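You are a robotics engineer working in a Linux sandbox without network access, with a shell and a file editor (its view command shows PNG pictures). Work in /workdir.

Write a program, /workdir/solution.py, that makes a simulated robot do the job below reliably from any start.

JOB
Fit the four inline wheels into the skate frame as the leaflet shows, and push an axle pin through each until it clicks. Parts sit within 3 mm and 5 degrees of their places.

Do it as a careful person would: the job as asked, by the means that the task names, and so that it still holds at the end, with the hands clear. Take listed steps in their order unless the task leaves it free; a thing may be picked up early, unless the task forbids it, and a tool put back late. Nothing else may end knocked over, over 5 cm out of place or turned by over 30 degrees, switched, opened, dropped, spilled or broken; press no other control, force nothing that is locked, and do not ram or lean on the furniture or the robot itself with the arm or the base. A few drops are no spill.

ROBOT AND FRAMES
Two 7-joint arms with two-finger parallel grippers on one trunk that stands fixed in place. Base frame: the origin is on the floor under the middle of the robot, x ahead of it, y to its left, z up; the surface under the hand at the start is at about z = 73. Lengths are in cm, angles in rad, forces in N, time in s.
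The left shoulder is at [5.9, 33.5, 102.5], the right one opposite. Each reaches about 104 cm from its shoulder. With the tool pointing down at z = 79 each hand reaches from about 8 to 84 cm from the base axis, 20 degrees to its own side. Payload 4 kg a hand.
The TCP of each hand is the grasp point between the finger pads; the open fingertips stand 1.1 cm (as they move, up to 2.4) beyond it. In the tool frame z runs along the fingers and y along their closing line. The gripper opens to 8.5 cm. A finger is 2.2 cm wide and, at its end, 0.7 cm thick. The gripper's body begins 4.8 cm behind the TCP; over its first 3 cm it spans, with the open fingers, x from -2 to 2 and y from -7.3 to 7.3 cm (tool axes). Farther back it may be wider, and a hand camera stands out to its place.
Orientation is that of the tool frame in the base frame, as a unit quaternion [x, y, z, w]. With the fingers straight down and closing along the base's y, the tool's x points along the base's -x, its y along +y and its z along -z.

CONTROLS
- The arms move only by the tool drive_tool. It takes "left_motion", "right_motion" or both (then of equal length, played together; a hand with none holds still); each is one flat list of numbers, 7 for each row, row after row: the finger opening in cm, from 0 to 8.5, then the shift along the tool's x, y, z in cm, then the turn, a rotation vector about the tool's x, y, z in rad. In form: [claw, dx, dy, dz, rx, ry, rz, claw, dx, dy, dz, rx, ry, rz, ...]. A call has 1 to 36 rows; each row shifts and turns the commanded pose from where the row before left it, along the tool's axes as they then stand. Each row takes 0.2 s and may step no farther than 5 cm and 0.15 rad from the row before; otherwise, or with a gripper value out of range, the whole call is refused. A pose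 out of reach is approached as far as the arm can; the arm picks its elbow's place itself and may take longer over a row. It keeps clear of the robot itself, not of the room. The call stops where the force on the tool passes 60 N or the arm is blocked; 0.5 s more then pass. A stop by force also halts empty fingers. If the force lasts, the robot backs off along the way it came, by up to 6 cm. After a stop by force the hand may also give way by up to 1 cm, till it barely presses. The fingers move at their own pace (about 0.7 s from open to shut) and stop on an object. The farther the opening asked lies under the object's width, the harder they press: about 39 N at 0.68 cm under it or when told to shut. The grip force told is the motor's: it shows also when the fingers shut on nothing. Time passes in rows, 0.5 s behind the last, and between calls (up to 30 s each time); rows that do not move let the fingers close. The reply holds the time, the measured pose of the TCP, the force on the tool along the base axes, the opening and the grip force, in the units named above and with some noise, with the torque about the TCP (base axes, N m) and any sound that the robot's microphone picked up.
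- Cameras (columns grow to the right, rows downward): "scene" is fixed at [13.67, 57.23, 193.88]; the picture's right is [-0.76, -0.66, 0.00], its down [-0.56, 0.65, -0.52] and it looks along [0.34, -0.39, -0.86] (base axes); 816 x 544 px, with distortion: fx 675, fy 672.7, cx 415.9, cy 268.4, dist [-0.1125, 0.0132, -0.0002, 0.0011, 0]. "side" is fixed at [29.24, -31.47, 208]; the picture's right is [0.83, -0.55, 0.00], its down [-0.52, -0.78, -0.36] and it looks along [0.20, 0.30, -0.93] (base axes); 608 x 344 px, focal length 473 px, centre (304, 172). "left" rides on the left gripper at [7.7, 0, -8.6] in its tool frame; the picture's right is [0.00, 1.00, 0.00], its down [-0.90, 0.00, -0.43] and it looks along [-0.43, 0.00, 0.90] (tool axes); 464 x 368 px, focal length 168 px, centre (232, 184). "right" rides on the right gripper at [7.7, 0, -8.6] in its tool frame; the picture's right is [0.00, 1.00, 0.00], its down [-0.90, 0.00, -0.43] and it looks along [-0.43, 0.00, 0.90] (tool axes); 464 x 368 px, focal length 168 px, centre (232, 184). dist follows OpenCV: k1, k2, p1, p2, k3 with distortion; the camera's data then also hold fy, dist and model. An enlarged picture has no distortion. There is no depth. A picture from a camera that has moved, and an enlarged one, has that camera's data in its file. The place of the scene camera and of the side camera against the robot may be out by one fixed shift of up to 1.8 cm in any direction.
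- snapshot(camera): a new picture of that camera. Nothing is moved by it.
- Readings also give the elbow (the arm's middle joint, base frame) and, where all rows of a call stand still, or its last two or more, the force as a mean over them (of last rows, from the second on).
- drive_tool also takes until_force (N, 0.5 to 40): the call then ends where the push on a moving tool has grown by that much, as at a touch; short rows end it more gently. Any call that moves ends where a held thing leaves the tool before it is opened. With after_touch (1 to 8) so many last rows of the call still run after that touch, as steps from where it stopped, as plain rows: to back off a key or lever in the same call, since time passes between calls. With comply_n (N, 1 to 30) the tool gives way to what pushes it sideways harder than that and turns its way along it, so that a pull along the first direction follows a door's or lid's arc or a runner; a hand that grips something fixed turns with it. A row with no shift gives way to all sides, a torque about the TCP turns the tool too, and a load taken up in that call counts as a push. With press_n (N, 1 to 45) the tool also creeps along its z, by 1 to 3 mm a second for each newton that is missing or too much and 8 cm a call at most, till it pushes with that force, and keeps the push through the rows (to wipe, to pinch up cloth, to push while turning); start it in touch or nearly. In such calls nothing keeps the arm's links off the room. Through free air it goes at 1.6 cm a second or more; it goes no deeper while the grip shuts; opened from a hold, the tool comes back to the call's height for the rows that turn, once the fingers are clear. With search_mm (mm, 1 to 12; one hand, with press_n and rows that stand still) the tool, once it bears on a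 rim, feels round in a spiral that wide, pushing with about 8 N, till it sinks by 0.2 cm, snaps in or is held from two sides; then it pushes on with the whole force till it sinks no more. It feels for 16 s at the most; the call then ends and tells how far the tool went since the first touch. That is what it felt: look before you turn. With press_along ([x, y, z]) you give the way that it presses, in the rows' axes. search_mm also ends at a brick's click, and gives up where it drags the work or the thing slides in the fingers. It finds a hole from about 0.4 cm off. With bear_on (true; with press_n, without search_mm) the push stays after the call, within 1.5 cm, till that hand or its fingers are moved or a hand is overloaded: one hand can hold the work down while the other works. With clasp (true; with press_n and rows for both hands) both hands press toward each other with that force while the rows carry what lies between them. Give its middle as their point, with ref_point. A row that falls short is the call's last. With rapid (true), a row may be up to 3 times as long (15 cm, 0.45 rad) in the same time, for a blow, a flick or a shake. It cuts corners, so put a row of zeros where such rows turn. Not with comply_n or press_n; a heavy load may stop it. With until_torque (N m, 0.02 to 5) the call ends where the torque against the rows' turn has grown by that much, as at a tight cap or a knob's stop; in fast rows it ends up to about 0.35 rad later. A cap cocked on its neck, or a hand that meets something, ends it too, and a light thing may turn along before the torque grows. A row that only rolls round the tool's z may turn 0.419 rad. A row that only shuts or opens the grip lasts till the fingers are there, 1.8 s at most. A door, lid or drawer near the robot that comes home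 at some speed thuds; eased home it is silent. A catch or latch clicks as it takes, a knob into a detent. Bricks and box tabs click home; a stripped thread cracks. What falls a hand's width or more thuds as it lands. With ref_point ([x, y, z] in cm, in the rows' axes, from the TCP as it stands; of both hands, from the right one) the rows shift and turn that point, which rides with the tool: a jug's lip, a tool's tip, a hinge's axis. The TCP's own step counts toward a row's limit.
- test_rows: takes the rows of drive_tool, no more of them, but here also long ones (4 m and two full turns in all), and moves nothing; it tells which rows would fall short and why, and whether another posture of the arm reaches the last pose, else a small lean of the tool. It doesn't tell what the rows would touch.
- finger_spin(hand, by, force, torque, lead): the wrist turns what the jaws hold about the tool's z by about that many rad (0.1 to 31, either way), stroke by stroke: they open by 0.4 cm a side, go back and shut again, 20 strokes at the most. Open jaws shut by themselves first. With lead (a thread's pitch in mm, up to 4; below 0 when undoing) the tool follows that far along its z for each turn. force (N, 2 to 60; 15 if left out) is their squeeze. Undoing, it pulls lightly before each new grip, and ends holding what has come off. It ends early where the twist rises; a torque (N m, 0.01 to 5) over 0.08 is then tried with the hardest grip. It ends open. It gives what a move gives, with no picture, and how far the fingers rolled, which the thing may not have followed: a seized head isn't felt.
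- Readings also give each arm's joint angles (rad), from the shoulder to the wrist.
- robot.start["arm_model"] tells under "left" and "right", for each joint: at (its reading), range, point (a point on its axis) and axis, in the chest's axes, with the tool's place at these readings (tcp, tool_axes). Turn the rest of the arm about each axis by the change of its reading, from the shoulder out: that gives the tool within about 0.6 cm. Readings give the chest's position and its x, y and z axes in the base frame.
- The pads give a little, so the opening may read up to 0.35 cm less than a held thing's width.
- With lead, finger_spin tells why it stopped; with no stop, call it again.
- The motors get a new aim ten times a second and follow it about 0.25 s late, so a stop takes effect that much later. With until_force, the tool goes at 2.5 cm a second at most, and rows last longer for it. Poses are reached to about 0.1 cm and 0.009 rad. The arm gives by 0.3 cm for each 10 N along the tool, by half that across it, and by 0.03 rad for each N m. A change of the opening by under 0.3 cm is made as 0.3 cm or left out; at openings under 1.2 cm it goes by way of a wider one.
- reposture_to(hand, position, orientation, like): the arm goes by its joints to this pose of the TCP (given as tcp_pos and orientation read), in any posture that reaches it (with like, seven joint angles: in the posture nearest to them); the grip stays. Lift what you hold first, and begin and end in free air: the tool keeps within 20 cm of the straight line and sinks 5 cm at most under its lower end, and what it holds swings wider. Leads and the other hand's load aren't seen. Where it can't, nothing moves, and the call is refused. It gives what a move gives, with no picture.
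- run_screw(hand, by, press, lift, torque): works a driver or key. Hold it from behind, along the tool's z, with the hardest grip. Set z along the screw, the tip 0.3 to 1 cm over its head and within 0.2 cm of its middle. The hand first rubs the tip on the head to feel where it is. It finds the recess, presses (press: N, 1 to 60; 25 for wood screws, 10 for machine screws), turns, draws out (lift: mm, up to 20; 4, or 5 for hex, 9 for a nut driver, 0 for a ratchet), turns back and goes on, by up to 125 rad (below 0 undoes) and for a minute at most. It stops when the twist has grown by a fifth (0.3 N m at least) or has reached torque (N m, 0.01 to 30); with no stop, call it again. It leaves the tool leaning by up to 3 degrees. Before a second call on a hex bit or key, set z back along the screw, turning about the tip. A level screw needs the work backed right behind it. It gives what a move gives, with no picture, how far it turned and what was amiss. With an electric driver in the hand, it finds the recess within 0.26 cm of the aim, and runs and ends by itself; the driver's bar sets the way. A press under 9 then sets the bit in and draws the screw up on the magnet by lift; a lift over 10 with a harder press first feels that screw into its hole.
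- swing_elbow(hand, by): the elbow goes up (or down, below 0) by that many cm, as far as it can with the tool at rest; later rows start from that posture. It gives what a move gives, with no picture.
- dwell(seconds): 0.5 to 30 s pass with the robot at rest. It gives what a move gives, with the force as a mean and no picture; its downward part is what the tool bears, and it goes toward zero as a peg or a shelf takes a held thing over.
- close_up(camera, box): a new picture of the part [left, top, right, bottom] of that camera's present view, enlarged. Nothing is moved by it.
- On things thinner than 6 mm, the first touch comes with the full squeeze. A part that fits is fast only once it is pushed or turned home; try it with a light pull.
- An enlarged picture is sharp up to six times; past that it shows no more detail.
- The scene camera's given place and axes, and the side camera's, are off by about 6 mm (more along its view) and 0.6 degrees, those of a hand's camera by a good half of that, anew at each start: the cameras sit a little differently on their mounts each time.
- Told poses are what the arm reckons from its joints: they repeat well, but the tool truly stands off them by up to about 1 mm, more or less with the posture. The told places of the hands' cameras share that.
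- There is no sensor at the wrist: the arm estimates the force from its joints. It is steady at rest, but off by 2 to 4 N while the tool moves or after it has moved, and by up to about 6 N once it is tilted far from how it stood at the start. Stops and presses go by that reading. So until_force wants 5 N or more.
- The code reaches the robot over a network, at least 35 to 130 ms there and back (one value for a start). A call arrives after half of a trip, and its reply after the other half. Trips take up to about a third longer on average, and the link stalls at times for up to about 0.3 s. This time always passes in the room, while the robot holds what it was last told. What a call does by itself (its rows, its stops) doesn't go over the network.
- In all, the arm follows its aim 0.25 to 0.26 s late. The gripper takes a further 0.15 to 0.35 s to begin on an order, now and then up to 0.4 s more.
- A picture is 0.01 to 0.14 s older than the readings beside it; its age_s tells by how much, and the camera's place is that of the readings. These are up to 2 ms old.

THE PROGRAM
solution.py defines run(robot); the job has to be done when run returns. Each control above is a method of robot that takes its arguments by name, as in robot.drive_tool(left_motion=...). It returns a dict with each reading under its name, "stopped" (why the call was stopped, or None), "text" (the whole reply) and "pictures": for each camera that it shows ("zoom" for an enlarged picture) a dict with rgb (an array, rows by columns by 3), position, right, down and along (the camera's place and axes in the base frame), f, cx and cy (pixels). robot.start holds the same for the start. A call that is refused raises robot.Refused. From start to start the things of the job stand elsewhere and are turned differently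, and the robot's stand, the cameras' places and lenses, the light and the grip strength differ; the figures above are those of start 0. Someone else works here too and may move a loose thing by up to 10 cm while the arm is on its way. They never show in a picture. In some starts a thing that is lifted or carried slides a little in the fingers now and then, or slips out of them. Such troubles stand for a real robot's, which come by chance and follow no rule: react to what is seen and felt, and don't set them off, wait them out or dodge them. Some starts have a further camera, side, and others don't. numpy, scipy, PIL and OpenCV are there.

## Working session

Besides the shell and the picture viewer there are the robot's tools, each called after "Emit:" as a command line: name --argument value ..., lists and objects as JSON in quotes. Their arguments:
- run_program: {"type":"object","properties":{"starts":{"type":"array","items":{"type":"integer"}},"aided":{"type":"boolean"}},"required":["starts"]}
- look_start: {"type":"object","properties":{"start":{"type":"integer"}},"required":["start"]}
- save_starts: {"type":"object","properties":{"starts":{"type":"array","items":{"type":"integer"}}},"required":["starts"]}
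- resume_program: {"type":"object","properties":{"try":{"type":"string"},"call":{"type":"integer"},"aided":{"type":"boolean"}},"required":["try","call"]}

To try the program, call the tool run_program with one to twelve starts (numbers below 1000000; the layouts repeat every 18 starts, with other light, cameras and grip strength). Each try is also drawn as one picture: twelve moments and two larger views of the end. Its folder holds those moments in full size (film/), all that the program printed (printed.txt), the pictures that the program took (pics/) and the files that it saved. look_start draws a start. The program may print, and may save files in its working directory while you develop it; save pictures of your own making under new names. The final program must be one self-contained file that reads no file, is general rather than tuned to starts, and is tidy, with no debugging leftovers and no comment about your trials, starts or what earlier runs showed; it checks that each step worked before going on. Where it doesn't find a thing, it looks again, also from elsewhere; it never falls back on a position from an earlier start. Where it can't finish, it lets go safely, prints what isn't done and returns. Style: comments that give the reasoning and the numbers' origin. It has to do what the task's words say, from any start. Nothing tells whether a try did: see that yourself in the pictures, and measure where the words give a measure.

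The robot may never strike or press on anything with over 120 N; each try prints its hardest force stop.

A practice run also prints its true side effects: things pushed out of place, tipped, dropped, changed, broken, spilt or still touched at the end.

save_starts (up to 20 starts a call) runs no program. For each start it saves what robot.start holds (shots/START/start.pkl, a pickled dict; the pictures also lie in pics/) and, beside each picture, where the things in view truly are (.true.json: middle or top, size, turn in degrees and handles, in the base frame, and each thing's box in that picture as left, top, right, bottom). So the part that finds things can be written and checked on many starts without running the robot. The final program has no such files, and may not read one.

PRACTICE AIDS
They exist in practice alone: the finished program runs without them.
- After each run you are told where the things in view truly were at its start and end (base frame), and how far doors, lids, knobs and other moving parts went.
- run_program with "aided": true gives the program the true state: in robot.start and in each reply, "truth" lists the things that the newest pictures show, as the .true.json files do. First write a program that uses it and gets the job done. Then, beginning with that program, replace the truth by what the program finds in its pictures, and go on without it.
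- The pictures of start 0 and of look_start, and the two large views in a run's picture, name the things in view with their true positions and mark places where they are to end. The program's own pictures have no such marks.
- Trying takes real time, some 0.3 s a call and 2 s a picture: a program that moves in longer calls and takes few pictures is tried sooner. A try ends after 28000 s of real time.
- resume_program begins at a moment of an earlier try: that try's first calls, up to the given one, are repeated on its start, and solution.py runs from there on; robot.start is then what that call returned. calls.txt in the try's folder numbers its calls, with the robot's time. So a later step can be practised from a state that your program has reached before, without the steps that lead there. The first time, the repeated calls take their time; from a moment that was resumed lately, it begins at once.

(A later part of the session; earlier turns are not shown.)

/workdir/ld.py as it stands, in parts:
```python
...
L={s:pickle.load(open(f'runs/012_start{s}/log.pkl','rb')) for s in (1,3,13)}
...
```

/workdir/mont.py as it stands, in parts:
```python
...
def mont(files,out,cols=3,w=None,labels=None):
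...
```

```bash
cd /workdir && cat src/2_vision.py && cat old/vision.py
```

```text
# ---------------------------------------------------------------- seeing

# Where a hand camera nominally sits, in tool axes; its own axes are right, down and along.
MOUNT = Pose([7.69, 0.0, -8.6], np.array([[0, 1, 0], [-0.9028, 0, -0.4301], [-0.4301, 0, 0.9028]]).T)
HAND_PICTURE, HAND_FOCUS = np.array([464, 368]), 168.0
# Hue range in degrees and least saturation, once the table's wood is balanced to WOOD. Wood and
# orange share a hue and differ by saturation (about 0.4 against 0.8).
COLOURS = {"blue": (208, 245, 0.3), "teal": (150, 200, 0.35), "orange": (12, 34, 0.64),
           "red": (-20, 12, 0.45), "wood": (22, 48, 0.2)}
WOOD = np.array([175.0, 147.0, 108.0])


def sample(image, uv):
    """Reads an image at pixel places (any shape, ending in 2); pixel centres lie at halves."""
    values = cv2.remap(image, np.float32(uv - 0.5).reshape(-1, uv.shape[-2], 2), None,
                       cv2.INTER_LINEAR, borderMode=cv2.BORDER_REPLICATE)
    return values.reshape(uv.shape[:-1] + image.shape[2:])


class View:
    """A picture, free of distortion, with the camera that took it."""

    def __init__(self, picture, pose=None, gains=1.0):
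        rgb = np.float32(picture["rgb"] * gains)
        self.f, self.centre = picture["f"], np.array([picture["cx"], picture["cy"]])
        if "dist" in picture:
            lens, square = (np.array([[self.f, 0, picture["cx"]], [0, fy, picture["cy"]], [0, 0, 1]])
                            for fy in (picture["fy"], self.f))
            rgb = cv2.undistort(rgb, lens, np.array(picture["dist"]), None, square)
        self.rgb = cv2.GaussianBlur(rgb, (0, 0), 0.6)
        self.size = np.array(rgb.shape[1::-1])
        self.pose = pose or Pose(picture["position"], np.array([picture[k] for k in ("right", "down", "along")]).T)
        self.masks = {}

    def project(self, points):
        d = self.pose.local(points)
        return self.centre + self.f * d[..., :2] / np.maximum(d[..., 2:], 1.0)

    def on_level(self, uv, z):
        rays = np.c_[(uv - self.centre) / self.f, np.ones(len(uv))] @ self.pose.R.T
        return self.pose.p + rays * ((z - self.pose.p[2]) / np.minimum(rays[:, 2:], -0.05))

    def inside(self, uv, margin=0):
        return ((uv > margin) & (uv < self.size - margin)).all(-1)

    def mask(self, colour):
        if colour not in self.masks:
            low, high, least = COLOURS[colour]
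            hue, saturation, value = cv2.split(cv2.cvtColor(self.rgb, cv2.COLOR_RGB2HSV))
            self.masks[colour] = np.float32(((hue - low) % 360 < high - low) & (saturation > least) & (value > 25))
        return self.masks[colour]

    def shadow(self, solids):
        """The pixels that convex solids cover, with a margin of 3 pixels."""
        covered = np.zeros(self.size[::-1], np.float32)
        for points in solids:
            cv2.fillConvexPoly(covered, cv2.convexHull(np.int32(self.project(points))), 1)
        return cv2.dilate(covered, np.ones((7, 7)))

    def past(self, solids):
        """A test for points that the given solids do not hide."""
        covered = self.shadow(solids)
        return lambda points: sample(covered, self.project(points)) < 0.5

    def patches(self, colour, z, leaflet, gap=0.0):
        """Patches of a colour, laid onto the level z, as (points, area); `gap` cm is bridged.

        The leaflet's print shows the same colours and is left out.
        """
        mask = self.mask(colour) * (1 - self.shadow([leaflet.world(SHEET)] if leaflet else []))
        reach = 1 + int(gap * self.f / (self.pose.p[2] - z))
        labels = cv2.connectedComponents(cv2.dilate(np.uint8(mask), np.ones((reach, reach))))[1] * (mask > 0)
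        found = []
        for k, area in enumerate(ndimage.find_objects(labels), 1):
            uv = np.argwhere(labels[area] == k)[:, ::-1] + [area[1].start + 0.5, area[0].start + 0.5]
            points = self.on_level(uv, z)
            depth = self.pose.local(points)[:, 2]
            if len(uv) > 5:
                found.append((points, (depth ** 3).sum() / self.f ** 2 / (self.pose.p[2] - z)))
        return found


def white_balance(picture):
    """Gains that take the table's wood, the bulk of an overview, to a standard colour."""
    view = View(picture)
    wood = view.rgb[view.mask("wood") > 0]
    return WOOD / np.median(wood, axis=0) if len(wood) > 500 else 1.0


def outline(uv, count):
    """Evenly spaced spots on the convex hull of uv: a function that picks them, and outward normals."""
    first = cv2.convexHull(np.float32(uv), returnPoints=False)[:, 0]
    second = np.roll(first, -1)
    side = uv[second] - uv[first]
    length = np.linalg.norm(side, axis=1) + 1e-9
    spots = (np.arange(count) + 0.5) / count * length.sum()
    k = np.searchsorted(np.cumsum(length), spots)
    share = ((np.cumsum(length)[k] - spots) / length[k])[:, None]
    return (lambda p: p[first[k]] * share + p[second[k]] * (1 - share)), side[k, ::-1] * [1, -1] / length[k, None]


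def find_edges(view, uv, normals, colour, reach, fringe):
    """How far along each normal the best edge lies, and whether there is one.

    A colour's edge must have that colour `fringe` pixels inside and not outside (a glossy rim looks
    grey); a "dark" edge brightens outward; any other name takes any edge.
    """
    t = np.arange(-reach - fringe, reach + fringe + 0.1, 0.5)
    line = uv[:, None] + t[:, None] * normals[:, None]
    aside = normals[:, None, ::-1] * [1, -1]
    profile = sum(sample(view.rgb, line + k * aside) for k in (-1, 0, 1)) / 3
    slope = 2 * ndimage.gaussian_filter1d(profile, 1.2, axis=1, order=1, mode="nearest")
    strength = np.maximum(slope.mean(2), 0) if colour == "dark" else np.sqrt((slope ** 2).mean(2))
    score = strength * np.exp(-0.5 * (t / (reach + 1)) ** 2)
    if colour in COLOURS:
        within = sample(view.mask(colour), line)
        score *= np.roll(within, 2 * fringe, 1) - np.roll(within, -2 * fringe, 1) > 0.5
    score *= (strength >= np.roll(strength, 1, 1)) & (strength > np.roll(strength, -1, 1)) & (abs(t) <= reach)
    k = np.clip(score.argmax(1), 1, len(t) - 2)
    a, b, c = (strength[np.arange(len(k)), k + j] for j in (-1, 0, 1))
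    # A slope under 2.5 grey levels a pixel is grain.
    return t[k] + 0.25 * (a - c) / np.minimum(a - 2 * b + c, -1e-9), score.max(1) > 2.5


def fit(views, solids, start, spread, capture):
    """Moves convex solids until their outlines lie on the pictures' edges.

    solids(x) lists their points for the parameters x, and solids.looks tells for each its colour,
    the number of spots to use and a test for spots that can be seen. `spread` is the doubt about
    `start`; edges are sought within `capture` cm at first. Returns x and the share of the outline
    that found its edge.
    """
    raise NotImplementedError
import cv2
from scipy import ndimage

TABLE = 73.0
HOLE_Z, HOLE_PITCH, WALL, WALL_TOP, RING = 80.6, 7.5, 1.65, 81.7, 0.86
PLATE_TOP = 73.8
WHEEL_R, WHEEL_HALF = 3.5, 1.2
MOUNT = Pose([7.69, 0.0, -8.6], np.array([[0, 1, 0], [-0.9028, 0, -0.4301], [-0.4301, 0, 0.9028]]).T)
COLOURS = {"blue": (210, 245, 0.3), "teal": (150, 200, 0.38), "orange": (12, 34, 0.66), "red": (-20, 12, 0.45),
           "wood": (22, 48, 0.2)}


class View:
    def __init__(self, picture, pose=None, gains=1.0):
        rgb = np.float32(picture["rgb"] * gains)
        self.f, self.centre = picture["f"], np.array([picture["cx"], picture["cy"]])
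        if "dist" in picture:
            lens = lambda fy: np.array([[self.f, 0, picture["cx"]], [0, fy, picture["cy"]], [0, 0, 1]])
            rgb = cv2.undistort(rgb, lens(picture["fy"]), np.array(picture["dist"]), None, lens(self.f))
        self.rgb = cv2.GaussianBlur(rgb, (0, 0), 0.6)
        self.size = np.array(rgb.shape[1::-1])
        self.pose = pose or Pose(picture["position"], np.array([picture[k] for k in ("right", "down", "along")]).T)
        self.masks = {}

    def project(self, points):
        d = self.pose.local(points)
        return self.centre + self.f * d[..., :2] / np.maximum(d[..., 2:], 1.0)

    def on_level(self, uv, z):
        rays = np.c_[(uv - self.centre) / self.f, np.ones(len(uv))] @ self.pose.R.T
        return self.pose.p + rays * ((z - self.pose.p[2]) / np.minimum(rays[:, 2:], -0.05))

    def inside(self, uv, margin=0):
        return ((uv > margin) & (uv < self.size - margin)).all(-1)

    def mask(self, colour):
        if colour not in self.masks:
            low, high, least = COLOURS[colour]
            hue, saturation, value = cv2.split(cv2.cvtColor(self.rgb, cv2.COLOR_RGB2HSV))
            self.masks[colour] = np.float32(((hue - low) % 360 < high - low) & (saturation > least) & (value > 30))
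        return self.masks[colour]

    def white_balance(self):
        wood = np.median(self.rgb[self.mask("wood") > 0], axis=0)
        return np.array([175.0, 147.0, 108.0]) / wood


def sample(image, uv):
    uv = np.float32(uv - 0.5).reshape(-1, uv.shape[-2], 2) 
    return cv2.remap(image, uv, None, cv2.INTER_LINEAR, borderMode=cv2.BORDER_REPLICATE)


def lathe(profile, count=40):
    angle = np.arange(count) * 2 * np.pi / count
    return np.array([[x, r * np.cos(a), r * np.sin(a)] for x, r in profile for a in angle])


def box(x, y, z):
    return np.array(list(itertools.product(x, y, z)), float)


def outline(uv, count):
    first = cv2.convexHull(np.float32(uv), returnPoints=False)[:, 0]
    second = np.roll(first, -1)
    side = uv[second] - uv[first]
    length = np.linalg.norm(side, axis=1) + 1e-9
    spot = (np.arange(count) + 0.5) / count * length.sum()
    k = np.searchsorted(np.cumsum(length), spot)
    share = ((np.cumsum(length)[k] - spot) / length[k])[:, None]
    normals = side[k, ::-1] * [1, -1] / length[k, None]
    return (lambda p: p[first[k]] * share + p[second[k]] * (1 - share)), normals


def find_edges(view, uv, normals, colour, reach):
    t = np.arange(-reach - 3, reach + 3.1, 0.5)
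    line = uv[:, None] + t[:, None] * normals[:, None]
    aside = normals[:, None, ::-1] * [1, -1]
    profile = sum(sample(view.rgb, line + k * aside) for k in (-1, 0, 1)) / 3
    slope = 2 * ndimage.gaussian_filter1d(profile, 1.2, axis=1, order=1, mode="nearest")
    strength = np.maximum(slope.mean(2), 0) if colour == "dark" else np.sqrt((slope ** 2).mean(2))
    score = strength * np.exp(-0.5 * (t / (reach + 1)) ** 2)
    if colour in COLOURS:
        within = sample(view.mask(colour), line)
        score *= np.roll(within, 6, 1) - np.roll(within, -6, 1) > 0.5
    score *= (strength >= np.roll(strength, 1, 1)) & (strength > np.roll(strength, -1, 1)) & (abs(t) <= reach)
    k = np.clip(score.argmax(1), 1, len(t) - 2)
    a, b, c = (strength[np.arange(len(k)), k + j] for j in (-1, 0, 1))
    return t[k] + 0.25 * (a - c) / np.minimum(a - 2 * b + c, -1e-9), score.max(1) > 2.5


def fit(views, bodies, start, spread, capture):
    start, spread = np.array(start, float), np.array(spread, float)
    x = start.copy()
    for reach_cm in [*np.geomspace(capture, 0.06, 7), 0.06]:
        rows, errors, weights, total, hits = [], [], [], 0, 0
        for view in views:
            variants = [bodies(view, x + d) for d in [0 * x, *np.diag(spread * 1e-3)]]
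            for (points, colour, count, shown), *moved in zip(*variants):
                pick, normals = outline(view.project(points), count)
                uv = view.project(pick(points))
                use = view.inside(uv, 3) & shown(pick(points))
                scale = view.f / np.linalg.norm(points.mean(0) - view.pose.p)
                reach = np.ceil(max(2.5, reach_cm * scale))
                offset, found = find_edges(view, uv, normals, colour, reach)
                change = np.array([((view.project(pick(m[0])) - uv) * normals).sum(1) for m in moved]).T * 1e3
                rows.append(change[use & found])
                errors.append(offset[use & found])
                weights.append(np.full((use & found).sum(), reach / 3))
                total += use.sum()
                hits += (use & found & (abs(offset) < max(1.5, 0.06 * scale))).sum()
        J, e, width = np.concatenate(rows), np.concatenate(errors), np.concatenate(weights)
        step = np.zeros(len(x))
        for _ in range(8):
            w = 1 / (1 + ((e - J @ step) / width) ** 2) / width ** 2 * 2
            step = np.linalg.solve(J.T * w @ J + np.eye(len(x)), J.T * w @ e + (start - x) / spread)
        x += step * spread
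    return x, hits / max(total, 40)


def everywhere(points):
    return np.ones(len(points), bool)


def fingertip(opening):
    return 1.1 + np.sqrt(5.749 ** 2 - (opening / 2 - 0.57) ** 2) - 4.4


def pad(opening, side):
    tip, arc = fingertip(opening), np.linspace(0, np.pi / 2, 8)
    face = [(k * (0.6 + 0.5 * np.cos(a)), tip - 0.5 + 0.5 * np.sin(a)) for k in (-1, 1) for a in arc]
    face += [(-1.1, tip - 3.75), (1.1, tip - 3.75)]
    return np.array([[x, side * (opening / 2 + y), z] for x, z in face for y in (0, 0.65)])


def mount_at(x):
    return Pose(MOUNT.world(x[:3]), MOUNT.R @ turn(x[3:]))


def calibrate(shots):
    views = {View(picture, MOUNT): opening for picture, opening in shots}

    def bodies(view, x):
        true, tip = mount_at(x), fingertip(views[view])

        def against_room(points):
            px, _, pz = true.world(MOUNT.local(points)).T
            return (pz > tip - 1) | ((px < -1) & (pz > tip - 3.5))
        return [(MOUNT.world(true.local(pad(views[view], side))), "dark", 120, against_room) for side in (-1, 1)]
    x, support = fit(list(views), bodies, np.zeros(6), [0.3] * 3 + [0.006] * 3, 0.8)
    return x, support
```

```bash
cd /workdir && cat old/motion.py
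```

```text
import itertools
import numpy as np
from scipy.spatial.transform import Rotation as Rot
UP = np.array([0.0, 0.0, 1.0])
FINGERS_DOWN = np.diag([-1.0, 1.0, -1.0])
UPPER_ARM, FOREARM, WRIST_TO_TCP = 42.1, 31.4, 30.95

class Trouble(Exception):
    pass

def unit(v):
    return v / np.linalg.norm(v)

def heading(yaw):
    return np.array([np.cos(yaw), np.sin(yaw), 0.0])

def turn(rotvec):
    return Rot.from_rotvec(rotvec).as_matrix()

def wrap(a):
    return (a + np.pi) % (2 * np.pi) - np.pi

class Pose:
    def __init__(self, p, R):
        self.p, self.R = np.array(p, float), R
    def world(self, x):
        return self.p + np.asarray(x) @ self.R.T
    def local(self, x):
        return (np.asarray(x) - self.p) @ self.R
    def shifted(self, d):
        return Pose(self.p + d, self.R)
    def lean_and_yaw(self):
        axis = np.cross(-UP, self.R[:, 2])
        lean = axis / np.sinc(np.arccos(np.clip(-self.R[2, 2], -1, 1)) / np.pi)
        front = turn(-lean) @ -self.R[:, 0]
        return lean, np.arctan2(front[1], front[0])

def tool_axes(yaw, pitch=0.0, roll=0.0):
    return Rot.from_euler("ZXY", [yaw, roll, -pitch]).as_matrix() @ FINGERS_DOWN

def between(a, b, spin, step, step_turn):
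    (lean_a, yaw), (lean_b, _) = a.lean_and_yaw(), b.lean_and_yaw()
    n = int(max(np.linalg.norm(b.p - a.p) / step, (abs(spin) + np.linalg.norm(lean_b - lean_a)) / step_turn)) + 1
    return [Pose(a.p + s * (b.p - a.p), turn(lean_a + s * (lean_b - lean_a)) @ tool_axes(yaw + s * spin))
            for s in np.arange(1, n + 1) / n]

class Arm:
    def __init__(self, robot, name):
        self.robot, self.name = robot, name
        model = robot.start["arm_model"][name]
        self.shoulder = np.add(robot.start["chest position"], model["point"][1])
        self.sense = np.sign(np.dot(model["axis"][6], np.array(model["tool_axes"])[:, 2]))
        self.read(robot.start)
        self.aim, self.claw = self.pose, 8.5

    def read(self, reply):
        get = lambda key: reply[f"{self.name}_{key}"]
        self.pose = Pose(get("tcp_pos"), Rot.from_quat(get("orientation")).as_matrix())
        self.opening, self.force = get("opening"), np.array(get("contact_force"))
        self.twist = np.pi - self.sense * get("joint angles")[6]
        return reply

    def posture(self, pose):
        wrist = pose.world([0, 0, -WRIST_TO_TCP]) - self.shoulder
        span = np.linalg.norm(wrist)
        line = wrist / span
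        along = min((span ** 2 + UPPER_ARM ** 2 - FOREARM ** 2) / (2 * span), UPPER_ARM)
        elbow = along * line + np.sqrt(UPPER_ARM ** 2 - along ** 2) * unit(UP - line * line[2])
        x, y, z = unit(wrist - elbow) @ pose.R
        return span, np.arccos(z), np.arctan2(-y, -x) % (2 * np.pi)

    def rows(self, poses, claws=None):
        flat, a = [], self.aim
        for k, b in enumerate(poses):
            flat += [self.claw if claws is None else claws[k], *a.local(b.p), *Rot.from_matrix(a.R.T @ b.R).as_rotvec()]
            a = b
        return {f"{self.name}_motion": [float(v) for v in flat]}

    def windings(self, goals):
        now = self.twist + wrap(self.posture(self.aim)[2] - self.twist)
        ways = [(0.0, now, [])]
        for a, b in zip([self.aim, *goals], goals):
            short = wrap(b.lean_and_yaw()[1] - a.lean_and_yaw()[1])
            change = short + wrap(self.posture(b)[2] - self.posture(a)[2] - short)
            extras = (0,) if np.linalg.norm((b.p - a.p)[:2]) < 3 and abs(short) < 0.1 else (-2 * np.pi, 0, 2 * np.pi)
            ways = [(cost + abs(short + k) + 20 * max(0, abs(t + change + k - np.pi) - 2.9), t + change + k, spins + [short + k])
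                    for cost, t, spins in ways for k in extras if abs(t + change + k - np.pi) < 3.9]
        return [spins for _, _, spins in sorted(ways)]

    def path(self, goals, spins, step, step_turn):
        return [p for a, b, spin in zip([self.aim, *goals], goals, spins) for p in between(a, b, spin, step, step_turn)]

    def plan(self, goals):
        for spins in self.windings(goals)[:3]:
            reply = self.robot.test_rows(**self.rows(self.path(goals, spins, 15, 0.5)))
            if f"{self.name} hand would fall short" not in reply:
                return spins
            print('   test', np.round(spins,2), reply['text'][:250])
        return None

    def drive(self, poses, claws=None, **options):
        for k in range(0, len(poses), 36):
            reply = self.read(self.robot.drive_tool(**self.rows(poses[k:k + 36], claws), **options))
            self.aim = poses[k:k + 36][-1]
            if reply["stopped"] or np.linalg.norm(self.pose.p - self.aim.p) > 0.6:
                self.aim = self.pose
                break
        return reply

    def go(self, *goals, step=3.0, step_turn=0.13, still=0, **options):
        spins = self.plan(goals)
        if spins is None:
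            raise Trouble("out of reach")
        path = self.path(goals, spins, step, step_turn)
        r = self.drive(path + path[-1:] * still, **options)
        print(self.name, 't', r['t'], np.round(goals[-1].p,2), 'spins', np.round(spins,2), 'err', np.round(self.pose.p-goals[-1].p,2), np.round(Rot.from_matrix(self.pose.R@goals[-1].R.T).as_rotvec(),3), 'twist', round(self.twist,2), np.round(self.posture(self.pose),2), 'F', self.force, 'open', self.opening, r['stopped'])
        return r
```

```bash
cd /workdir && cat t_shape.py t_shape2.py t_label.py t_cal.py ld.py lf.py lf2.py reach.py mont.py; tail -30 solution.py
```

```text
exec(open('old/motion.py').read());exec(open('old/vision.py').read())
from ld import L
import pickle,time
from PIL import Image,ImageDraw
from mont import mont
def corrected(p,x):
    v=View(p);v.pose=Pose(v.pose.world(x[:3]),v.pose.R@turn(x[3:]));return v
def clear_of(view,*solids):
    m=np.zeros(view.size[::-1],np.float32)
    for s in solids:
        h=cv2.convexHull(np.int32(view.project(s).clip(-5000,5000)));cv2.fillConvexPoly(m,h,1);cv2.polylines(m,[h],True,1,8)
    return lambda pts: sample(m,view.project(pts))[0]<.5
def draw(view,bodies,x,k=2):
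    I=Image.fromarray(np.uint8(view.rgb.clip(0,255)));I=I.resize((I.width*k,I.height*k),Image.BICUBIC);d=ImageDraw.Draw(I)
    for pts,c,n,shown in bodies(view,x):
        pick,nn=outline(view.project(pts),n);P=pick(pts)
        for (u,v),s in zip(view.project(P)*k,shown(P)): d.ellipse([u-1,v-1,u+1,v+1],fill=(0,255,0) if s else(255,0,255))
    return I
if __name__=='__main__':
  sets=pickle.load(open('v/sets.pkl','rb'));cams,E,G,frs,F=pickle.load(open('v/ba.pkl','rb'))
  for s,h in cams:
    c,_=calibrate([(L[s][h+'_'+k],L[s][h+'_'+k].get('open',8.5)) for k in('fl','fr','o2.4')])
    for f in {f for s_,h_,k,f in sets if (s_,h_)==(s,h)}:
        V=[corrected(L[s][f'{h}_v{k}'],c) for s_,h_,k,f_ in sets if (s_,h_,f_)==(s,h,f)]
        def bodies(view,x):
            P=Pose([x[0],x[1],0],turn(UP*x[2]));pl,pw,pt,pb,wo,zh,ro,pitch=x[3:]
            eye=P.local(view.pose.p);B=[(P.world(box([-pl,pl],[-pw,pw],[pb,pt])),'blue',160,clear_of(view,P.world(box([-13.8,13.8],[-1.7,1.7],[75.5,81.7]))))]
            if abs(eye[1])-1.65>.3*(eye[2]-80.6):
                for k in range(4): B.append((P.world(lathe([(0,ro)])[:,[1,0,2]]+[(k-1.5)*pitch,np.sign(eye[1])*wo,zh]),'dark',24,everywhere))
            return B
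        t=time.time();x,sup=fit(V,bodies,[*F[frs.index((s,f))],12,4.5,73.8,73.3,1.65,80.6,.86,7.5],[1,1,.1]+[.3]*8,.5)
        print(s,h,np.round(x[:2],2),round(np.degrees(x[2]),2),np.round(x[3:],3),round(sup,2),round(time.time()-t,1))
  mont([draw(v,bodies,x) for v in V[:6]],'v/a.png',3,640)
from t_shape import *
def ldv(n): return View(pickle.load(open(n+'.pkl','rb')))
def axes(yaw,el): return Rot.from_euler('ZY',[yaw,-el]).as_matrix()
def wheelpts(r0,a,b):
    t=np.linspace(-np.pi/2,np.pi/2,15)
    return lathe(zip(1.2*np.sign(t)*abs(np.sin(t))**a,r0+(3.5-r0)*abs(np.cos(t))**b))
ims=[]
for n,col in(('w0a','orange'),('w0c','orange'),('w3c','teal'),('w1a','orange'),('w2a','teal'),('w3a','teal')):
    v=ldv('runs/004_start9/'+n);m=v.mask(col);k,lab,st,cen=cv2.connectedComponentsWithStats(np.uint8(m));j=1+st[1:,4].argmax()
    ray=v.pose.R@np.r_[(cen[j]-v.centre)/v.f,1];c=v.pose.p+ray*v.f*2.4/st[j,2];yaw=np.arctan2(v.pose.R[1,0],v.pose.R[0,0])
    B=lambda view,x:[(Pose(x[:3],axes(x[3],x[4])).world(wheelpts(*x[5:])),col,200,everywhere)]
    x,sup=fit([v],B,[*c,yaw,0,2.1,1,1],[2,2,2,.05,.02,.3,.3,.3],1.);print(n,np.round(x,3),round(sup,2));ims.append(draw(v,B,x))
mont(ims,'v/a.png',3,640)
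def pinB(view,x):
    P=Pose(x[:3],axes(x[3],x[4]));l,cl,cr,fl,rs,L,cone,rt=x[5:]
    head=P.world(lathe([(0,.8-fl),(-fl,.8),(-l+cl,.8),(-l,.8-cr)]));sh=P.world(lathe([(0,rs),(L-cone,rs),(L,rt)]))
    return [(head,'red',80,everywhere),(sh,'any',80,clear_of(view,head))]
ims=[]
for n in('004_start9/p0a','004_start9/p0b','004_start9/p0d','003_start9/c1','003_start9/c2','004_start9/p1b'):
    v=ldv('runs/'+n);m=v.mask('red');m=cv2.morphologyEx(m,cv2.MORPH_CLOSE,np.ones((3,15)));k,lab,st,cen=cv2.connectedComponentsWithStats(np.uint8(m));j=1+st[1:,4].argmax()
    ray=v.pose.R@np.r_[(cen[j]-v.centre)/v.f,1];c=v.pose.p+ray*v.f*1.6/st[j,2];d=v.pose.R[:,1];yaw=np.arctan2(d[1],d[0])
    x,sup=fit([v],pinB,[*(c+.6*heading(yaw)),yaw,0,1.2,.15,.15,.03,.4,3.4,.55,.135],[1,1,1,.05,.002]+[.1]*8,.4);print(n,np.round(x,3),round(sup,2));ims.append(draw(v,pinB,x))
mont(ims,'v/b.png',3,640)
from t_shape import *
sets=pickle.load(open('v/sets.pkl','rb'));cams,E,G,frs,F=pickle.load(open('v/ba.pkl','rb'))
def label(view,P,side):
    u,z=np.meshgrid(np.arange(-3.4,3.41,.05),np.arange(76.4,78.21,.05))
    patch=sample(view.rgb,view.project(P.world(np.stack([u,0*u+side*1.62,z],-1))))
    g=np.log(patch.mean(2)+5);fine=ndimage.gaussian_filter(g,1)-ndimage.gaussian_filter(g,(1,6))
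    line=abs(z-77.3)<.3
    return fine[line&(abs(u)<1.2)].std(),fine[line&(abs(u)>1.6)].std(),patch
ims=[];lab=[]
for s,h in cams:
    c,_=calibrate([(L[s][h+'_'+k],L[s][h+'_'+k].get('open',8.5)) for k in('fl','fr','o2.4')])
    for s_,h_,k,f in sets:
        if (s_,h_)!=(s,h): continue
        v=corrected(L[s][f'{h}_v{k}'],c);x=F[frs.index((s,f))];P=Pose([x[0],x[1],0],turn(UP*x[2]));e=P.local(v.pose.p)
        ang=np.degrees(np.arctan2(abs(e[1])-1.6,e[2]-77.3))
        if ang<15: continue
        a,b,patch=label(v,P,np.sign(e[1]));print(s,h,k,'LABEL' if e[1]<0 else 'plain',round(ang),round(a,4),round(b,4),round(a/(b+.002),1))
        ims.append(Image.fromarray(np.uint8(patch[::-1].clip(0,255))));lab.append(round(float(a/(b+.002)),1))
mont(ims,'v/a.png',6,274,lab)
exec(open('old/motion.py').read());exec(open('old/vision.py').read())
from ld import L
import pickle,time
for s in (1,3,13):
  for h in('left','right'):
    ref=None
    for ks in(('fb','fl','fr','o6.0','o4.5','o2.4','o1.6'),('f',),('fb',),('fl','fr'),('fb','o1.6'),('fl','fr','o2.4')):
        t=time.time();x,sup=calibrate([(L[s][h+'_'+k],L[s][h+'_'+k].get('open',8.5)) for k in ks])
        m=mount_at(x)
        if ref is None: ref=m
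        P=np.array([[0,0,1.4],[-5,0,1.4],[7,0,15],[0,12,12]])
        print(s,h,ks[:3],np.round(x[:3],3),np.round(np.degrees(x[3:]),2),round(sup,2),np.round(np.linalg.norm(m.world(ref.local(P))-P,axis=1),3),round(time.time()-t,2))
X=[]
for s in range(18):
    st=pickle.load(open(f'shots/{s}/start.pkl','rb'))
    for h in('left','right'):
        x,sup=calibrate([(st['pictures'][h],st[h+'_opening'])]);X.append(np.r_[x[:3],np.degrees(x[3:]),sup])
X=np.array(X);print(X.mean(0).round(3),X.std(0).round(3),np.sort(X[:,6]).round(2))
import pickle,numpy as np
from PIL import Image
from mont import mont
L={s:pickle.load(open(f'runs/012_start{s}/log.pkl','rb')) for s in (1,3,13)}
def im(p): return Image.fromarray(np.asarray(p['rgb']).astype(np.uint8))
import pickle,numpy as np,cv2,json
from PIL import Image,ImageDraw
from mont import mont
def sproj(p,X):
    R=np.array([p['right'],p['down'],p['along']]).T;d=(X-p['position'])@R;x=d[...,0]/d[...,2];y=d[...,1]/d[...,2]
    if 'dist' in p:
        k1,k2,p1,p2,k3=p['dist'];r=x*x+y*y;g=1+k1*r+k2*r*r+k3*r**3
        x,y=x*g+2*p1*x*y+p2*(r+2*x*x),y*g+p1*(r+2*y*y)+2*p2*x*y
    return np.stack([p['cx']+p['f']*x,p['cy']+p.get('fy',p['f'])*y],-1)
if __name__=='__main__':
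    st=pickle.load(open('shots/13/start.pkl','rb'));ims=[]
    for c in('scene','side'):
        p=st['pictures'][c];I=Image.fromarray(p['rgb']);k=1000/I.width;I=I.resize((1000,int(I.height*k)));d=ImageDraw.Draw(I)
        y=np.radians(-100);a=np.array([np.cos(y),np.sin(y),0]);n=np.array([-a[1],a[0],0])
        for j,z,col in((-9.65,73,'red'),(9.65,73,'blue'),(9.65,99.5,'green'),(3.75,99.5,'yellow')):
            uv=sproj(p,np.array([[89.1,4.5,z]+a*i+n*j for i in(-21,21)]))*k;d.line(list(uv.ravel()),fill=col)
        ims.append(I)
    mont(ims,'v/a.png',2)
from lf import *
import glob
from scipy.optimize import minimize
from scipy.ndimage import map_coordinates
def sheet(x,u,s):
    yaw=x[...,2:3];n=np.stack([np.cos(yaw),np.sin(yaw),0*yaw],-1);a=np.stack([-np.sin(yaw),np.cos(yaw),0*yaw],-1)
    o=np.stack([x[...,0:1],x[...,1:2],73+0*yaw],-1)
    return o+a*u[:,None]+n*(np.where(s>0,s*.48,s))[:,None]+np.array([0,0,1.])*np.where(s>0,s*.877,0)[:,None]
k=np.linspace(-1,1,15)
ui=np.r_[k*20,k*0+20,k*0-20];si=np.r_[k*0+1,15+k*14,15+k*14]
uo=np.r_[k*20,k*0+23,k*0-23];so=np.r_[k*0-1.5,8+k*7,8+k*7]
ims=[];res={}
for s in range(18):
    st=pickle.load(open(f'shots/{s}/start.pkl','rb'))
    W={}
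    for c in('scene','side'):
        a=st['pictures'][c]['rgb'].astype(np.float32)+1;w=a[...,2]/a[...,0]
        H,Wd=w.shape;pp=sproj(st['pictures'][c],np.array([[x,y,73.] for x in range(60,80,2) for y in range(-30,30,3)])).astype(int);pp=pp[(pp[:,0]>=0)&(pp[:,0]<Wd)&(pp[:,1]>=0)&(pp[:,1]<H)]
        wood=np.percentile(w[pp[:,1],pp[:,0]],30);br=np.median(a[pp[:,1],pp[:,0],1])
        W[c]=cv2.GaussianBlur(((w>wood*1.25)&(a[...,1]>br*.7)).astype(np.float32),(0,0),1.5)
    def sc(x):
        t=0
        for c in W:
            p=st['pictures'][c]
            for u,ss,sg in((ui,si,1),(uo,so,-1)):
                uv=sproj(p,sheet(x,u,ss));t=t+sg*map_coordinates(W[c],[uv[...,1],uv[...,0]],order=1,cval=.5).mean(-1)
        return t
    X=np.array(np.meshgrid(np.arange(70,105,1.),np.arange(-25,25,1.5),np.radians(np.arange(-30,31,3)),indexing='ij')).reshape(3,-1).T
    v=sc(X);x=X[v.argmax()];r=minimize(lambda x:-sc(x*[1,1,.03]),x/[1,1,.03],method='Nelder-Mead');x=r.x*[1,1,.03]
    T={}
    for f in sorted(glob.glob(f'shots/{s}/pics/*.true.json')):
        for t in json.load(open(f))['things']: T[t['name']]=t
    fr=T['skate frame'];y=np.radians(fr['yaw']);a=np.array([np.cos(y),np.sin(y)]);n=np.array([a[1],-a[0]]);N=np.array([np.cos(x[2]),np.sin(x[2])])
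    gap=min((x[:2]-(fr['centre'][:2]+a*i+n*j))@N for i in(-13.8,13.8) for j in(-4.5,4.5))
    print(s,np.round(x[:2],1),round(np.degrees(x[2])),round(-r.fun,2),'frame',fr['centre'][:2],fr['yaw'],'label dir',np.round(n,2),'gap',round(gap,1))
    res[s]=x
    p=st['pictures']['scene'];I=Image.fromarray(p['rgb']);d=ImageDraw.Draw(I)
    uv=sproj(p,sheet(x,np.array([-21,21,21,-21,-21.]),np.array([0,0,30.2,30.2,0])));d.line(list(uv.ravel()),fill='red',width=2);ims.append(I)
mont(ims,'v/a.png',6,330);pickle.dump(res,open('v/leaf.pkl','wb'))
import numpy as np,json,glob
from scipy.spatial.transform import Rotation as Rot
SH={'L':np.array([5.9,33.5,102.5]),'R':np.array([5.9,-33.5,102.5])}
def truth(s):
    T={}
    for f in sorted(glob.glob(f'shots/{s}/pics/*.true.json')):
        for t in json.load(open(f))['things']: T[(t['name'],tuple(t['centre']))]=t
    return list(T.values())
def v(y): return np.array([np.cos(y),np.sin(y),0])
Z=np.array([0,0,1.])
def need(h,c,a,L,lim=71.5,mx=50):
    for d in range(0,mx+1,5):
        for s in(1,-1):
            t=np.radians(d*s);w=c+L*(np.cos(t)*Z-np.sin(t)*a)
            if np.linalg.norm(w-SH[h])<lim: return '%3d'%d
    return '  x'
if __name__=='__main__':
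  for s in range(18):
    T=truth(s);fr=[t for t in T if t['name']=='skate frame'][0];a=v(np.radians(fr['yaw']));n=np.array([a[1],-a[0],0])
    H=[np.r_[fr['centre'][:2],80.6]+a*7.5*(k-1.5) for k in range(4)]
    W=[t for t in T if 'inline' in t['name']];P=[t for t in T if t['name']=='axle pin']
    out=f'{s:2d} '
    for h in'LR':
        out+=f'|{h} wh'+''.join(need(h,np.array(w['centre']),v(np.radians(w['yaw'])),35.2) for w in W).ljust(12)+' sl'+''.join(need(h,c,a,35.2) for c in H)
        out+=' pin'+''.join(need(h,np.array(p['centre'])-1.9*v(np.radians(p['yaw']+90)),v(np.radians(p['yaw']+90)),32.4) for p in P).ljust(12)
        out+=' roll'+''.join(need(h,c+7*n,a,32.4) for c in H)+' pit'+''.join(need(h,c+7*n,n,32.4) for c in H)
    print(out)
import sys
from PIL import Image, ImageDraw
def mont(files,out,cols=3,w=None,labels=None):
    ims=[Image.open(f).convert('RGB') if isinstance(f,str) else f for f in files]
    if w: ims=[i.resize((w,int(i.height*w/i.width)),Image.LANCZOS) for i in ims]
    W=max(i.width for i in ims);H=max(i.height for i in ims)
    rows=(len(ims)+cols-1)//cols
    M=Image.new('RGB',(W*cols,H*rows))
    d=ImageDraw.Draw(M)
    for k,i in enumerate(ims):
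        M.paste(i,((k%cols)*W,(k//cols)*H))
        d.text(((k%cols)*W+3,(k//cols)*H+3),str(labels[k]) if labels else (files[k][-28:] if isinstance(files[k],str) else str(k)),fill=(255,255,0))
    M.save(out)
if __name__=='__main__':
    out=sys.argv[1];cols=int(sys.argv[2]);w=int(sys.argv[3]) or None
    mont(sys.argv[4:],out,cols,w)
    def go(self, *goals, step=3.0, step_turn=0.13, still=0, **options):
        spins = self.plan(goals)
        if spins is None:
            raise Trouble("out of reach")
        path = self.path(goals, spins, step, step_turn)
        r = self.drive(path + path[-1:] * still, **options)
        print(self.name, 't', r['t'], np.round(goals[-1].p,2), 'spins', np.round(spins,2), 'err', np.round(self.pose.p-goals[-1].p,2), np.round(Rot.from_matrix(self.pose.R@goals[-1].R.T).as_rotvec(),3), 'twist', round(self.twist,2), np.round(self.posture(self.pose),2), 'F', self.force, 'open', self.opening, r['stopped'])
        return r
def tr(robot):
    rr=robot.snapshot(camera='scene');print('   ',[(t['name'][:8],t['centre'],t['yaw'],t['tilt']) for t in rr['truth'] if 'frame' in t['name'] or (t['centre'][2]>79 and 'pin' in t['name'])])
def run(robot):
    Lf,Rt=Arm(robot,'left'),Arm(robot,'right')
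    print(Lf.sense,Rt.sense,Lf.twist,Lf.posture(Lf.pose),Rt.twist,Rt.posture(Rt.pose))
    fr=[t for t in robot.start['truth'] if 'frame' in t['name']][0]
    c=np.array(fr['centre']);y=np.radians(fr['yaw'])
    Lf.go(Pose([35,50,102],tool_axes(1.2)))
    g=np.array([c[0],c[1],81.0])
    R1=tool_axes(y-np.pi,np.radians(-8))
    Rt.claw=6
    Rt.go(Pose(g+[0,0,10],R1))
    Rt.go(Pose(g,R1),step=1.5)
    Rt.claw=0;Rt.go(Pose(g,R1),still=5)
    r=robot.dwell(seconds=1);print(r['right_contact_force'],r['right_wrist_torque'])
    Rt.go(Pose(g+[0,0,1.5],R1),step=.3,still=4)
    r=robot.dwell(seconds=1);print(r['right_contact_force'],r['right_wrist_torque']);tr(robot)
    R2=tool_axes(y-np.pi+.7,np.radians(-8))
    Rt.go(Pose(g+[-7,0,1.5],R2),step=.6,step_turn=.05,still=2);tr(robot)
    Rt.go(Pose(g+[-7,0,0],R2),step=.3,still=4);tr(robot)
    Rt.claw=6;Rt.go(Rt.aim,still=4)
    Rt.go(Pose(g+[-7,0,12],R2));tr(robot)
```

```bash
cd /workdir && python3 - <<'E'
import json,glob,pickle
print(glob.glob('shots/0/*'), glob.glob('shots/0/pics/*'))
t=json.load(open(glob.glob('shots/0/pics/*scene.true.json')[0]))
print(json.dumps(t)[:3500])
s=pickle.load(open('shots/0/start.pkl','rb'))
print(s.keys()); print(s['text'][:1500])
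for k,p in s['pictures'].items(): print(k,{a:(b if a!='rgb' else b.shape) for a,b in p.items()})
E
ls runs; cat runs/014*/calls.txt | head -30
```

```text
['shots/0/start.pkl', 'shots/0/pics'] ['shots/0/pics/000_scene.png', 'shots/0/pics/000_left.json', 'shots/0/pics/000_left.png', 'shots/0/pics/000_side.true.json', 'shots/0/pics/000_scene.json', 'shots/0/pics/000_scene.true.json', 'shots/0/pics/000_right.true.json', 'shots/0/pics/000_right.png', 'shots/0/pics/000_left.true.json', 'shots/0/pics/000_side.json', 'shots/0/pics/000_right.json', 'shots/0/pics/000_side.png']
{"time_s": 0.0, "things": [{"name": "skate frame", "centre": [71.1, 9.9, 77.4], "size": [27.6, 9.0, 8.8], "yaw": 165.0, "tilt": 0, "foot_top_z": [73.0, 81.7], "box": [313, 196, 402, 317]}, {"name": "orange inline wheel", "centre": [70.0, 39.1, 77.4], "size": [7.0, 7.0, 2.4], "yaw": -91.0, "tilt": 90, "foot_top_z": [73.9, 80.9], "box": [239, 341, 271, 373]}, {"name": "teal inline wheel", "centre": [60.5, 39.3, 77.4], "size": [7.0, 7.0, 2.4], "yaw": -91.0, "tilt": 90, "foot_top_z": [73.9, 80.9], "box": [273, 372, 306, 405]}, {"name": "teal inline wheel", "centre": [69.9, 28.7, 77.4], "size": [7.0, 7.0, 2.4], "yaw": -91.0, "tilt": 90, "foot_top_z": [73.9, 80.9], "box": [280, 304, 311, 336]}, {"name": "orange inline wheel", "centre": [60.3, 28.9, 77.4], "size": [7.0, 7.0, 2.4], "yaw": -91.0, "tilt": 90, "foot_top_z": [73.9, 80.9], "box": [315, 334, 345, 366]}, {"name": "axle pin", "centre": [63.6, -21.6, 75.3], "size": [1.6, 1.6, 4.7], "yaw": -112.0, "tilt": 90, "foot_top_z": [74.5, 76.1], "box": [477, 180, 491, 197]}, {"name": "axle pin", "centre": [61.8, -26.1, 75.3], "size": [1.6, 1.6, 4.7], "yaw": -112.0, "tilt": 90, "foot_top_z": [74.5, 76.1], "box": [496, 172, 510, 190]}, {"name": "axle pin", "centre":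 [60.0, -30.5, 75.3], "size": [1.6, 1.6, 4.7], "yaw": -112.0, "tilt": 90, "foot_top_z": [74.5, 76.1], "box": [514, 165, 528, 183]}, {"name": "axle pin", "centre": [58.1, -34.9, 75.3], "size": [1.6, 1.6, 4.7], "yaw": -112.0, "tilt": 90, "foot_top_z": [74.5, 76.1], "box": [535, 161, 547, 175]}, {"name": "axle pin board", "centre": [59.8, -27.9, 74.2], "size": [20.0, 10.0, 2.4], "yaw": -112.0, "tilt": 0, "foot_top_z": [73.0, 75.4], "box": [462, 155, 561, 219]}, {"name": "skate wheel board", "centre": [65.2, 34.0, 74.1], "size": [20.0, 18.0, 2.2], "yaw": -91.0, "tilt": 0, "foot_top_z": [73.0, 75.2], "box": [226, 300, 365, 431]}]}
dict_keys(['stopped', 'text', 't', 'left_tcp_pos', 'left_orientation', 'left_contact_force', 'left_wrist_torque', 'left_opening', 'left_grasp_force', 'left_joint angles', 'left_elbow', 'right_tcp_pos', 'right_orientation', 'right_contact_force', 'right_wrist_torque', 'right_opening', 'right_grasp_force', 'right_joint angles', 'right_elbow', 'chest position', 'chest axes', 'pictures', 'arm_model'])
t: 0.0
left_tcp_pos: [48.94, 23.56, 102.86]
left_orientation: [0.0, 1.0, 0.001, 0.0]
left_contact_force: [0.0, 0.0, 0.0]
left_wrist_torque: [0.0, 0.0, 0.0]
left_opening: 8.53
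left_grasp_force: 0.0
left_joint angles: [-0.11, 0.374, -0.469, 1.497, 0.173, 1.312, 2.765]
left_elbow: [20.89, 35.3, 141.82]
right_tcp_pos: [50.51, -19.99, 99.45]
right_orientation: [0.0, 1.0, 0.0, 0.0]
right_contact_force: [0.0, 0.0, 0.0]
right_wrist_torque: [0.0, 0.0, 0.0]
right_opening: 8.53
right_grasp_force: 0.0
right_joint angles: [-0.25, 0.557, -0.871, 1.484, 0.433, 1.304, 2.48]
right_elbow: [27.0, -39.11, 138.51]
chest position: [-0.0, 0.0, 102.48]
chest axes: [[1.0, 0.0, 0.0], [0.0, 1.0, 0.0], [0.0, 0.0, 1.0]]
scene {'position': array([ 13.67,  57.23, 193.88]), 'right': array([-0.755 , -0.6557,  0.    ]), 'down': array([-0.5614,  0.6465, -0.5166]), 'along': array([ 0.3387, -0.39  , -0.8562]), 'f': 675.0, 'cx': 415.9, 'cy': 268.4, 'fy': 672.7, 'dist': array([-0.1125,  0.0132, -0.0002,  0.0011,  0.    ]), 'model': 'radial', 'age_s': 0.021, 'rgb': (544, 816, 3)}
right {'position': array([ 42.87, -19.95, 108.01]), 'right': array([ 1.3e-03,  1.0e+00, -4.0e-04]), 'down': array([ 0.9031, -0.001 ,  0.4295]), 'along': array([ 0.4295, -0.001 , -0.9031]), 'f': 168.1, 'cx': 232.0, 'cy': 184.0, 'age_s': 0.044, 'rgb': (368, 464, 3)}
left {'position': array([ 41.21,  23.53, 111.51]), 'right': array([0.    , 1.    , 0.0018]), 'down': array([ 9.028e-01, -7.000e-04,  4.301e-01]), 'along': array([ 0.4301,  0.0016, -0.9028]), 'f': 168.1, 'cx': 232.0, 'cy': 184.0, 'age_s': 0.021, 'rgb': (368, 464, 3)}
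side {'position': array([ 29.24, -31.47, 208.  ]), 'right': array([ 0.8338, -0.5521,  0.    ]), 'down': array([-0.5158, -0.7789, -0.3567]), 'along': array([ 0.1969,  0.2974, -0.9342]), 'f': 472.6, 'cx': 304.0, 'cy': 172.0, 'age_s': 0.022, 'rgb': (344, 608, 3)}
002_start0
003_start9
004_start9
005_start9
006_start9
007_start9
008_start9
009_start9
010_start9
011_start9
012_start1
012_start13
012_start3
013_start12
014_start12
1 0.1 s test_rows
2 4.0 s drive_tool
3 4.2 s test_rows
4 12.1 s drive_tool
5 12.2 s test_rows
6 14.3 s drive_tool
7 14.5 s test_rows
8 17.0 s drive_tool
9 18.6 s dwell
10 18.8 s test_rows
11 21.4 s drive_tool
12 23.1 s dwell
13 23.2 s snapshot
14 23.4 s test_rows
15 28.1 s drive_tool
16 28.3 s snapshot
17 28.5 s test_rows
18 30.4 s drive_tool
19 30.5 s snapshot
20 30.7 s test_rows
21 33.6 s drive_tool
22 33.8 s test_rows
23 35.4 s drive_tool
24 35.5 s snapshot
```

View /workdir/start0/pics/000_scene.png

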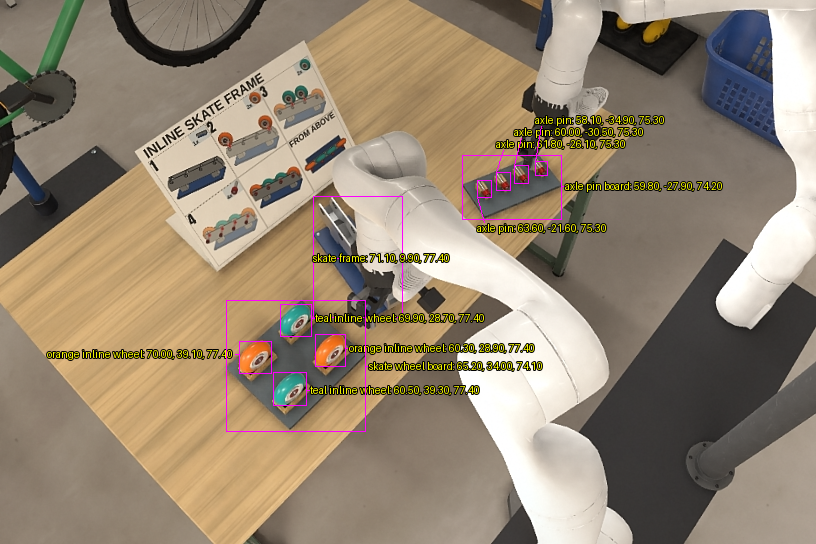

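```bash
cd /workdir && ls runs/004_start9 runs/003_start9 runs/011_start9 runs/010_start9 | head -150; python3 -c "
from ld import *
print({k:list(L[k].keys()) for k in (1,)})"
```

```text
runs/003_start9:
a0.pkl
a0.png
a1.pkl
a1.png
a10.pkl
a10.png
a2.pkl
a2.png
a3.pkl
a3.png
a4.pkl
a4.png
a5.pkl
a5.png
a6.pkl
a6.png
a7.pkl
a7.png
a8.pkl
a8.png
a9.pkl
a9.png
b0.pkl
b0.png
b1.pkl
b1.png
b2.pkl
b2.png
b3.pkl
b3.png
c0.pkl
c0.png
c1.pkl
c1.png
c2.pkl
c2.png
c3.pkl
c3.png
calls.txt
d0.pkl
d0.png
d1.pkl
d1.png
d2.pkl
d2.png
film
film.png
pics
printed.txt
solution.py

runs/004_start9:
calls.txt
film
film.png
p0a.pkl
p0a.png
p0b.pkl
p0b.png
p0c.pkl
p0c.png
p0d.pkl
p0d.png
p0e.pkl
p0e.png
p0f.pkl
p0f.png
p0g.pkl
p0g.png
p1a.pkl
p1a.png
p1b.pkl
p1b.png
p1c.pkl
p1c.png
p1d.pkl
p1d.png
p1e.pkl
p1e.png
p1f.pkl
p1f.png
p1g.pkl
p1g.png
pics
printed.txt
solution.py
w0a.pkl
w0a.png
w0b.pkl
w0b.png
w0c.pkl
w0c.png
w1a.pkl
w1a.png
w1b.pkl
w1b.png
w1c.pkl
w1c.png
w2a.pkl
w2a.png
w2b.pkl
w2b.png
w2c.pkl
w2c.png
w3a.pkl
w3a.png
w3b.pkl
w3b.png
w3c.pkl
w3c.png

runs/010_start9:
a.pkl
a.png
c.pkl
c.png
calls.txt
e.pkl
e.png
film
film.png
pics
printed.txt
solution.py

runs/011_start9:
a.pkl
a.png
c.pkl
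c.png
calls.txt
e.pkl
e.png
film
film.png
l0.pkl
l0.png
l1.pkl
l1.png
l2.pkl
l2.png
l3.pkl
l3.png
l4.pkl
l4.png
l5.pkl
l5.png
l6.pkl
l6.png
{1: ['truth', 'left_f', 'left_fb', 'left_fl', 'left_fr', 'left_o6.0', 'left_o4.5', 'left_o2.4', 'left_o1.6', 'left_fb2', 'left_v0', 'left_v1', 'left_v2', 'left_v3', 'left_v4', 'left_v5', 'left_v6', 'left_v7', 'left_v8', 'left_v9', 'left_v10', 'right_f', 'right_fb', 'right_fl', 'right_fr', 'right_o6.0', 'right_o4.5', 'right_o2.4', 'right_o1.6', 'right_fb2', 'right_v0', 'right_v1', 'right_v2', 'right_v3', 'right_v4', 'right_v5', 'right_v6', 'right_v7', 'right_v8', 'right_v9', 'right_v10']}
```

```bash
cd /workdir && python3 - <<'E'
import pickle,numpy as np
from PIL import Image
from mont import mont
import glob
fs=sorted(glob.glob('runs/004_start9/*.pkl'))
print(len(fs))
sel=['w0a','w0c','w3a','w3c','p0a','p0b','p0d','p1b','p1a']
ims=[];lab=[]
for n in sel:
    try:
        p=pickle.load(open(f'runs/004_start9/{n}.pkl','rb'));ims.append(Image.fromarray(np.uint8(p['rgb'])));lab.append(n+' f=%d'%p['f'])
    except Exception as e: print(e)
mont(ims,'v/a.png',3,560,lab)
E
```

```text
26
```

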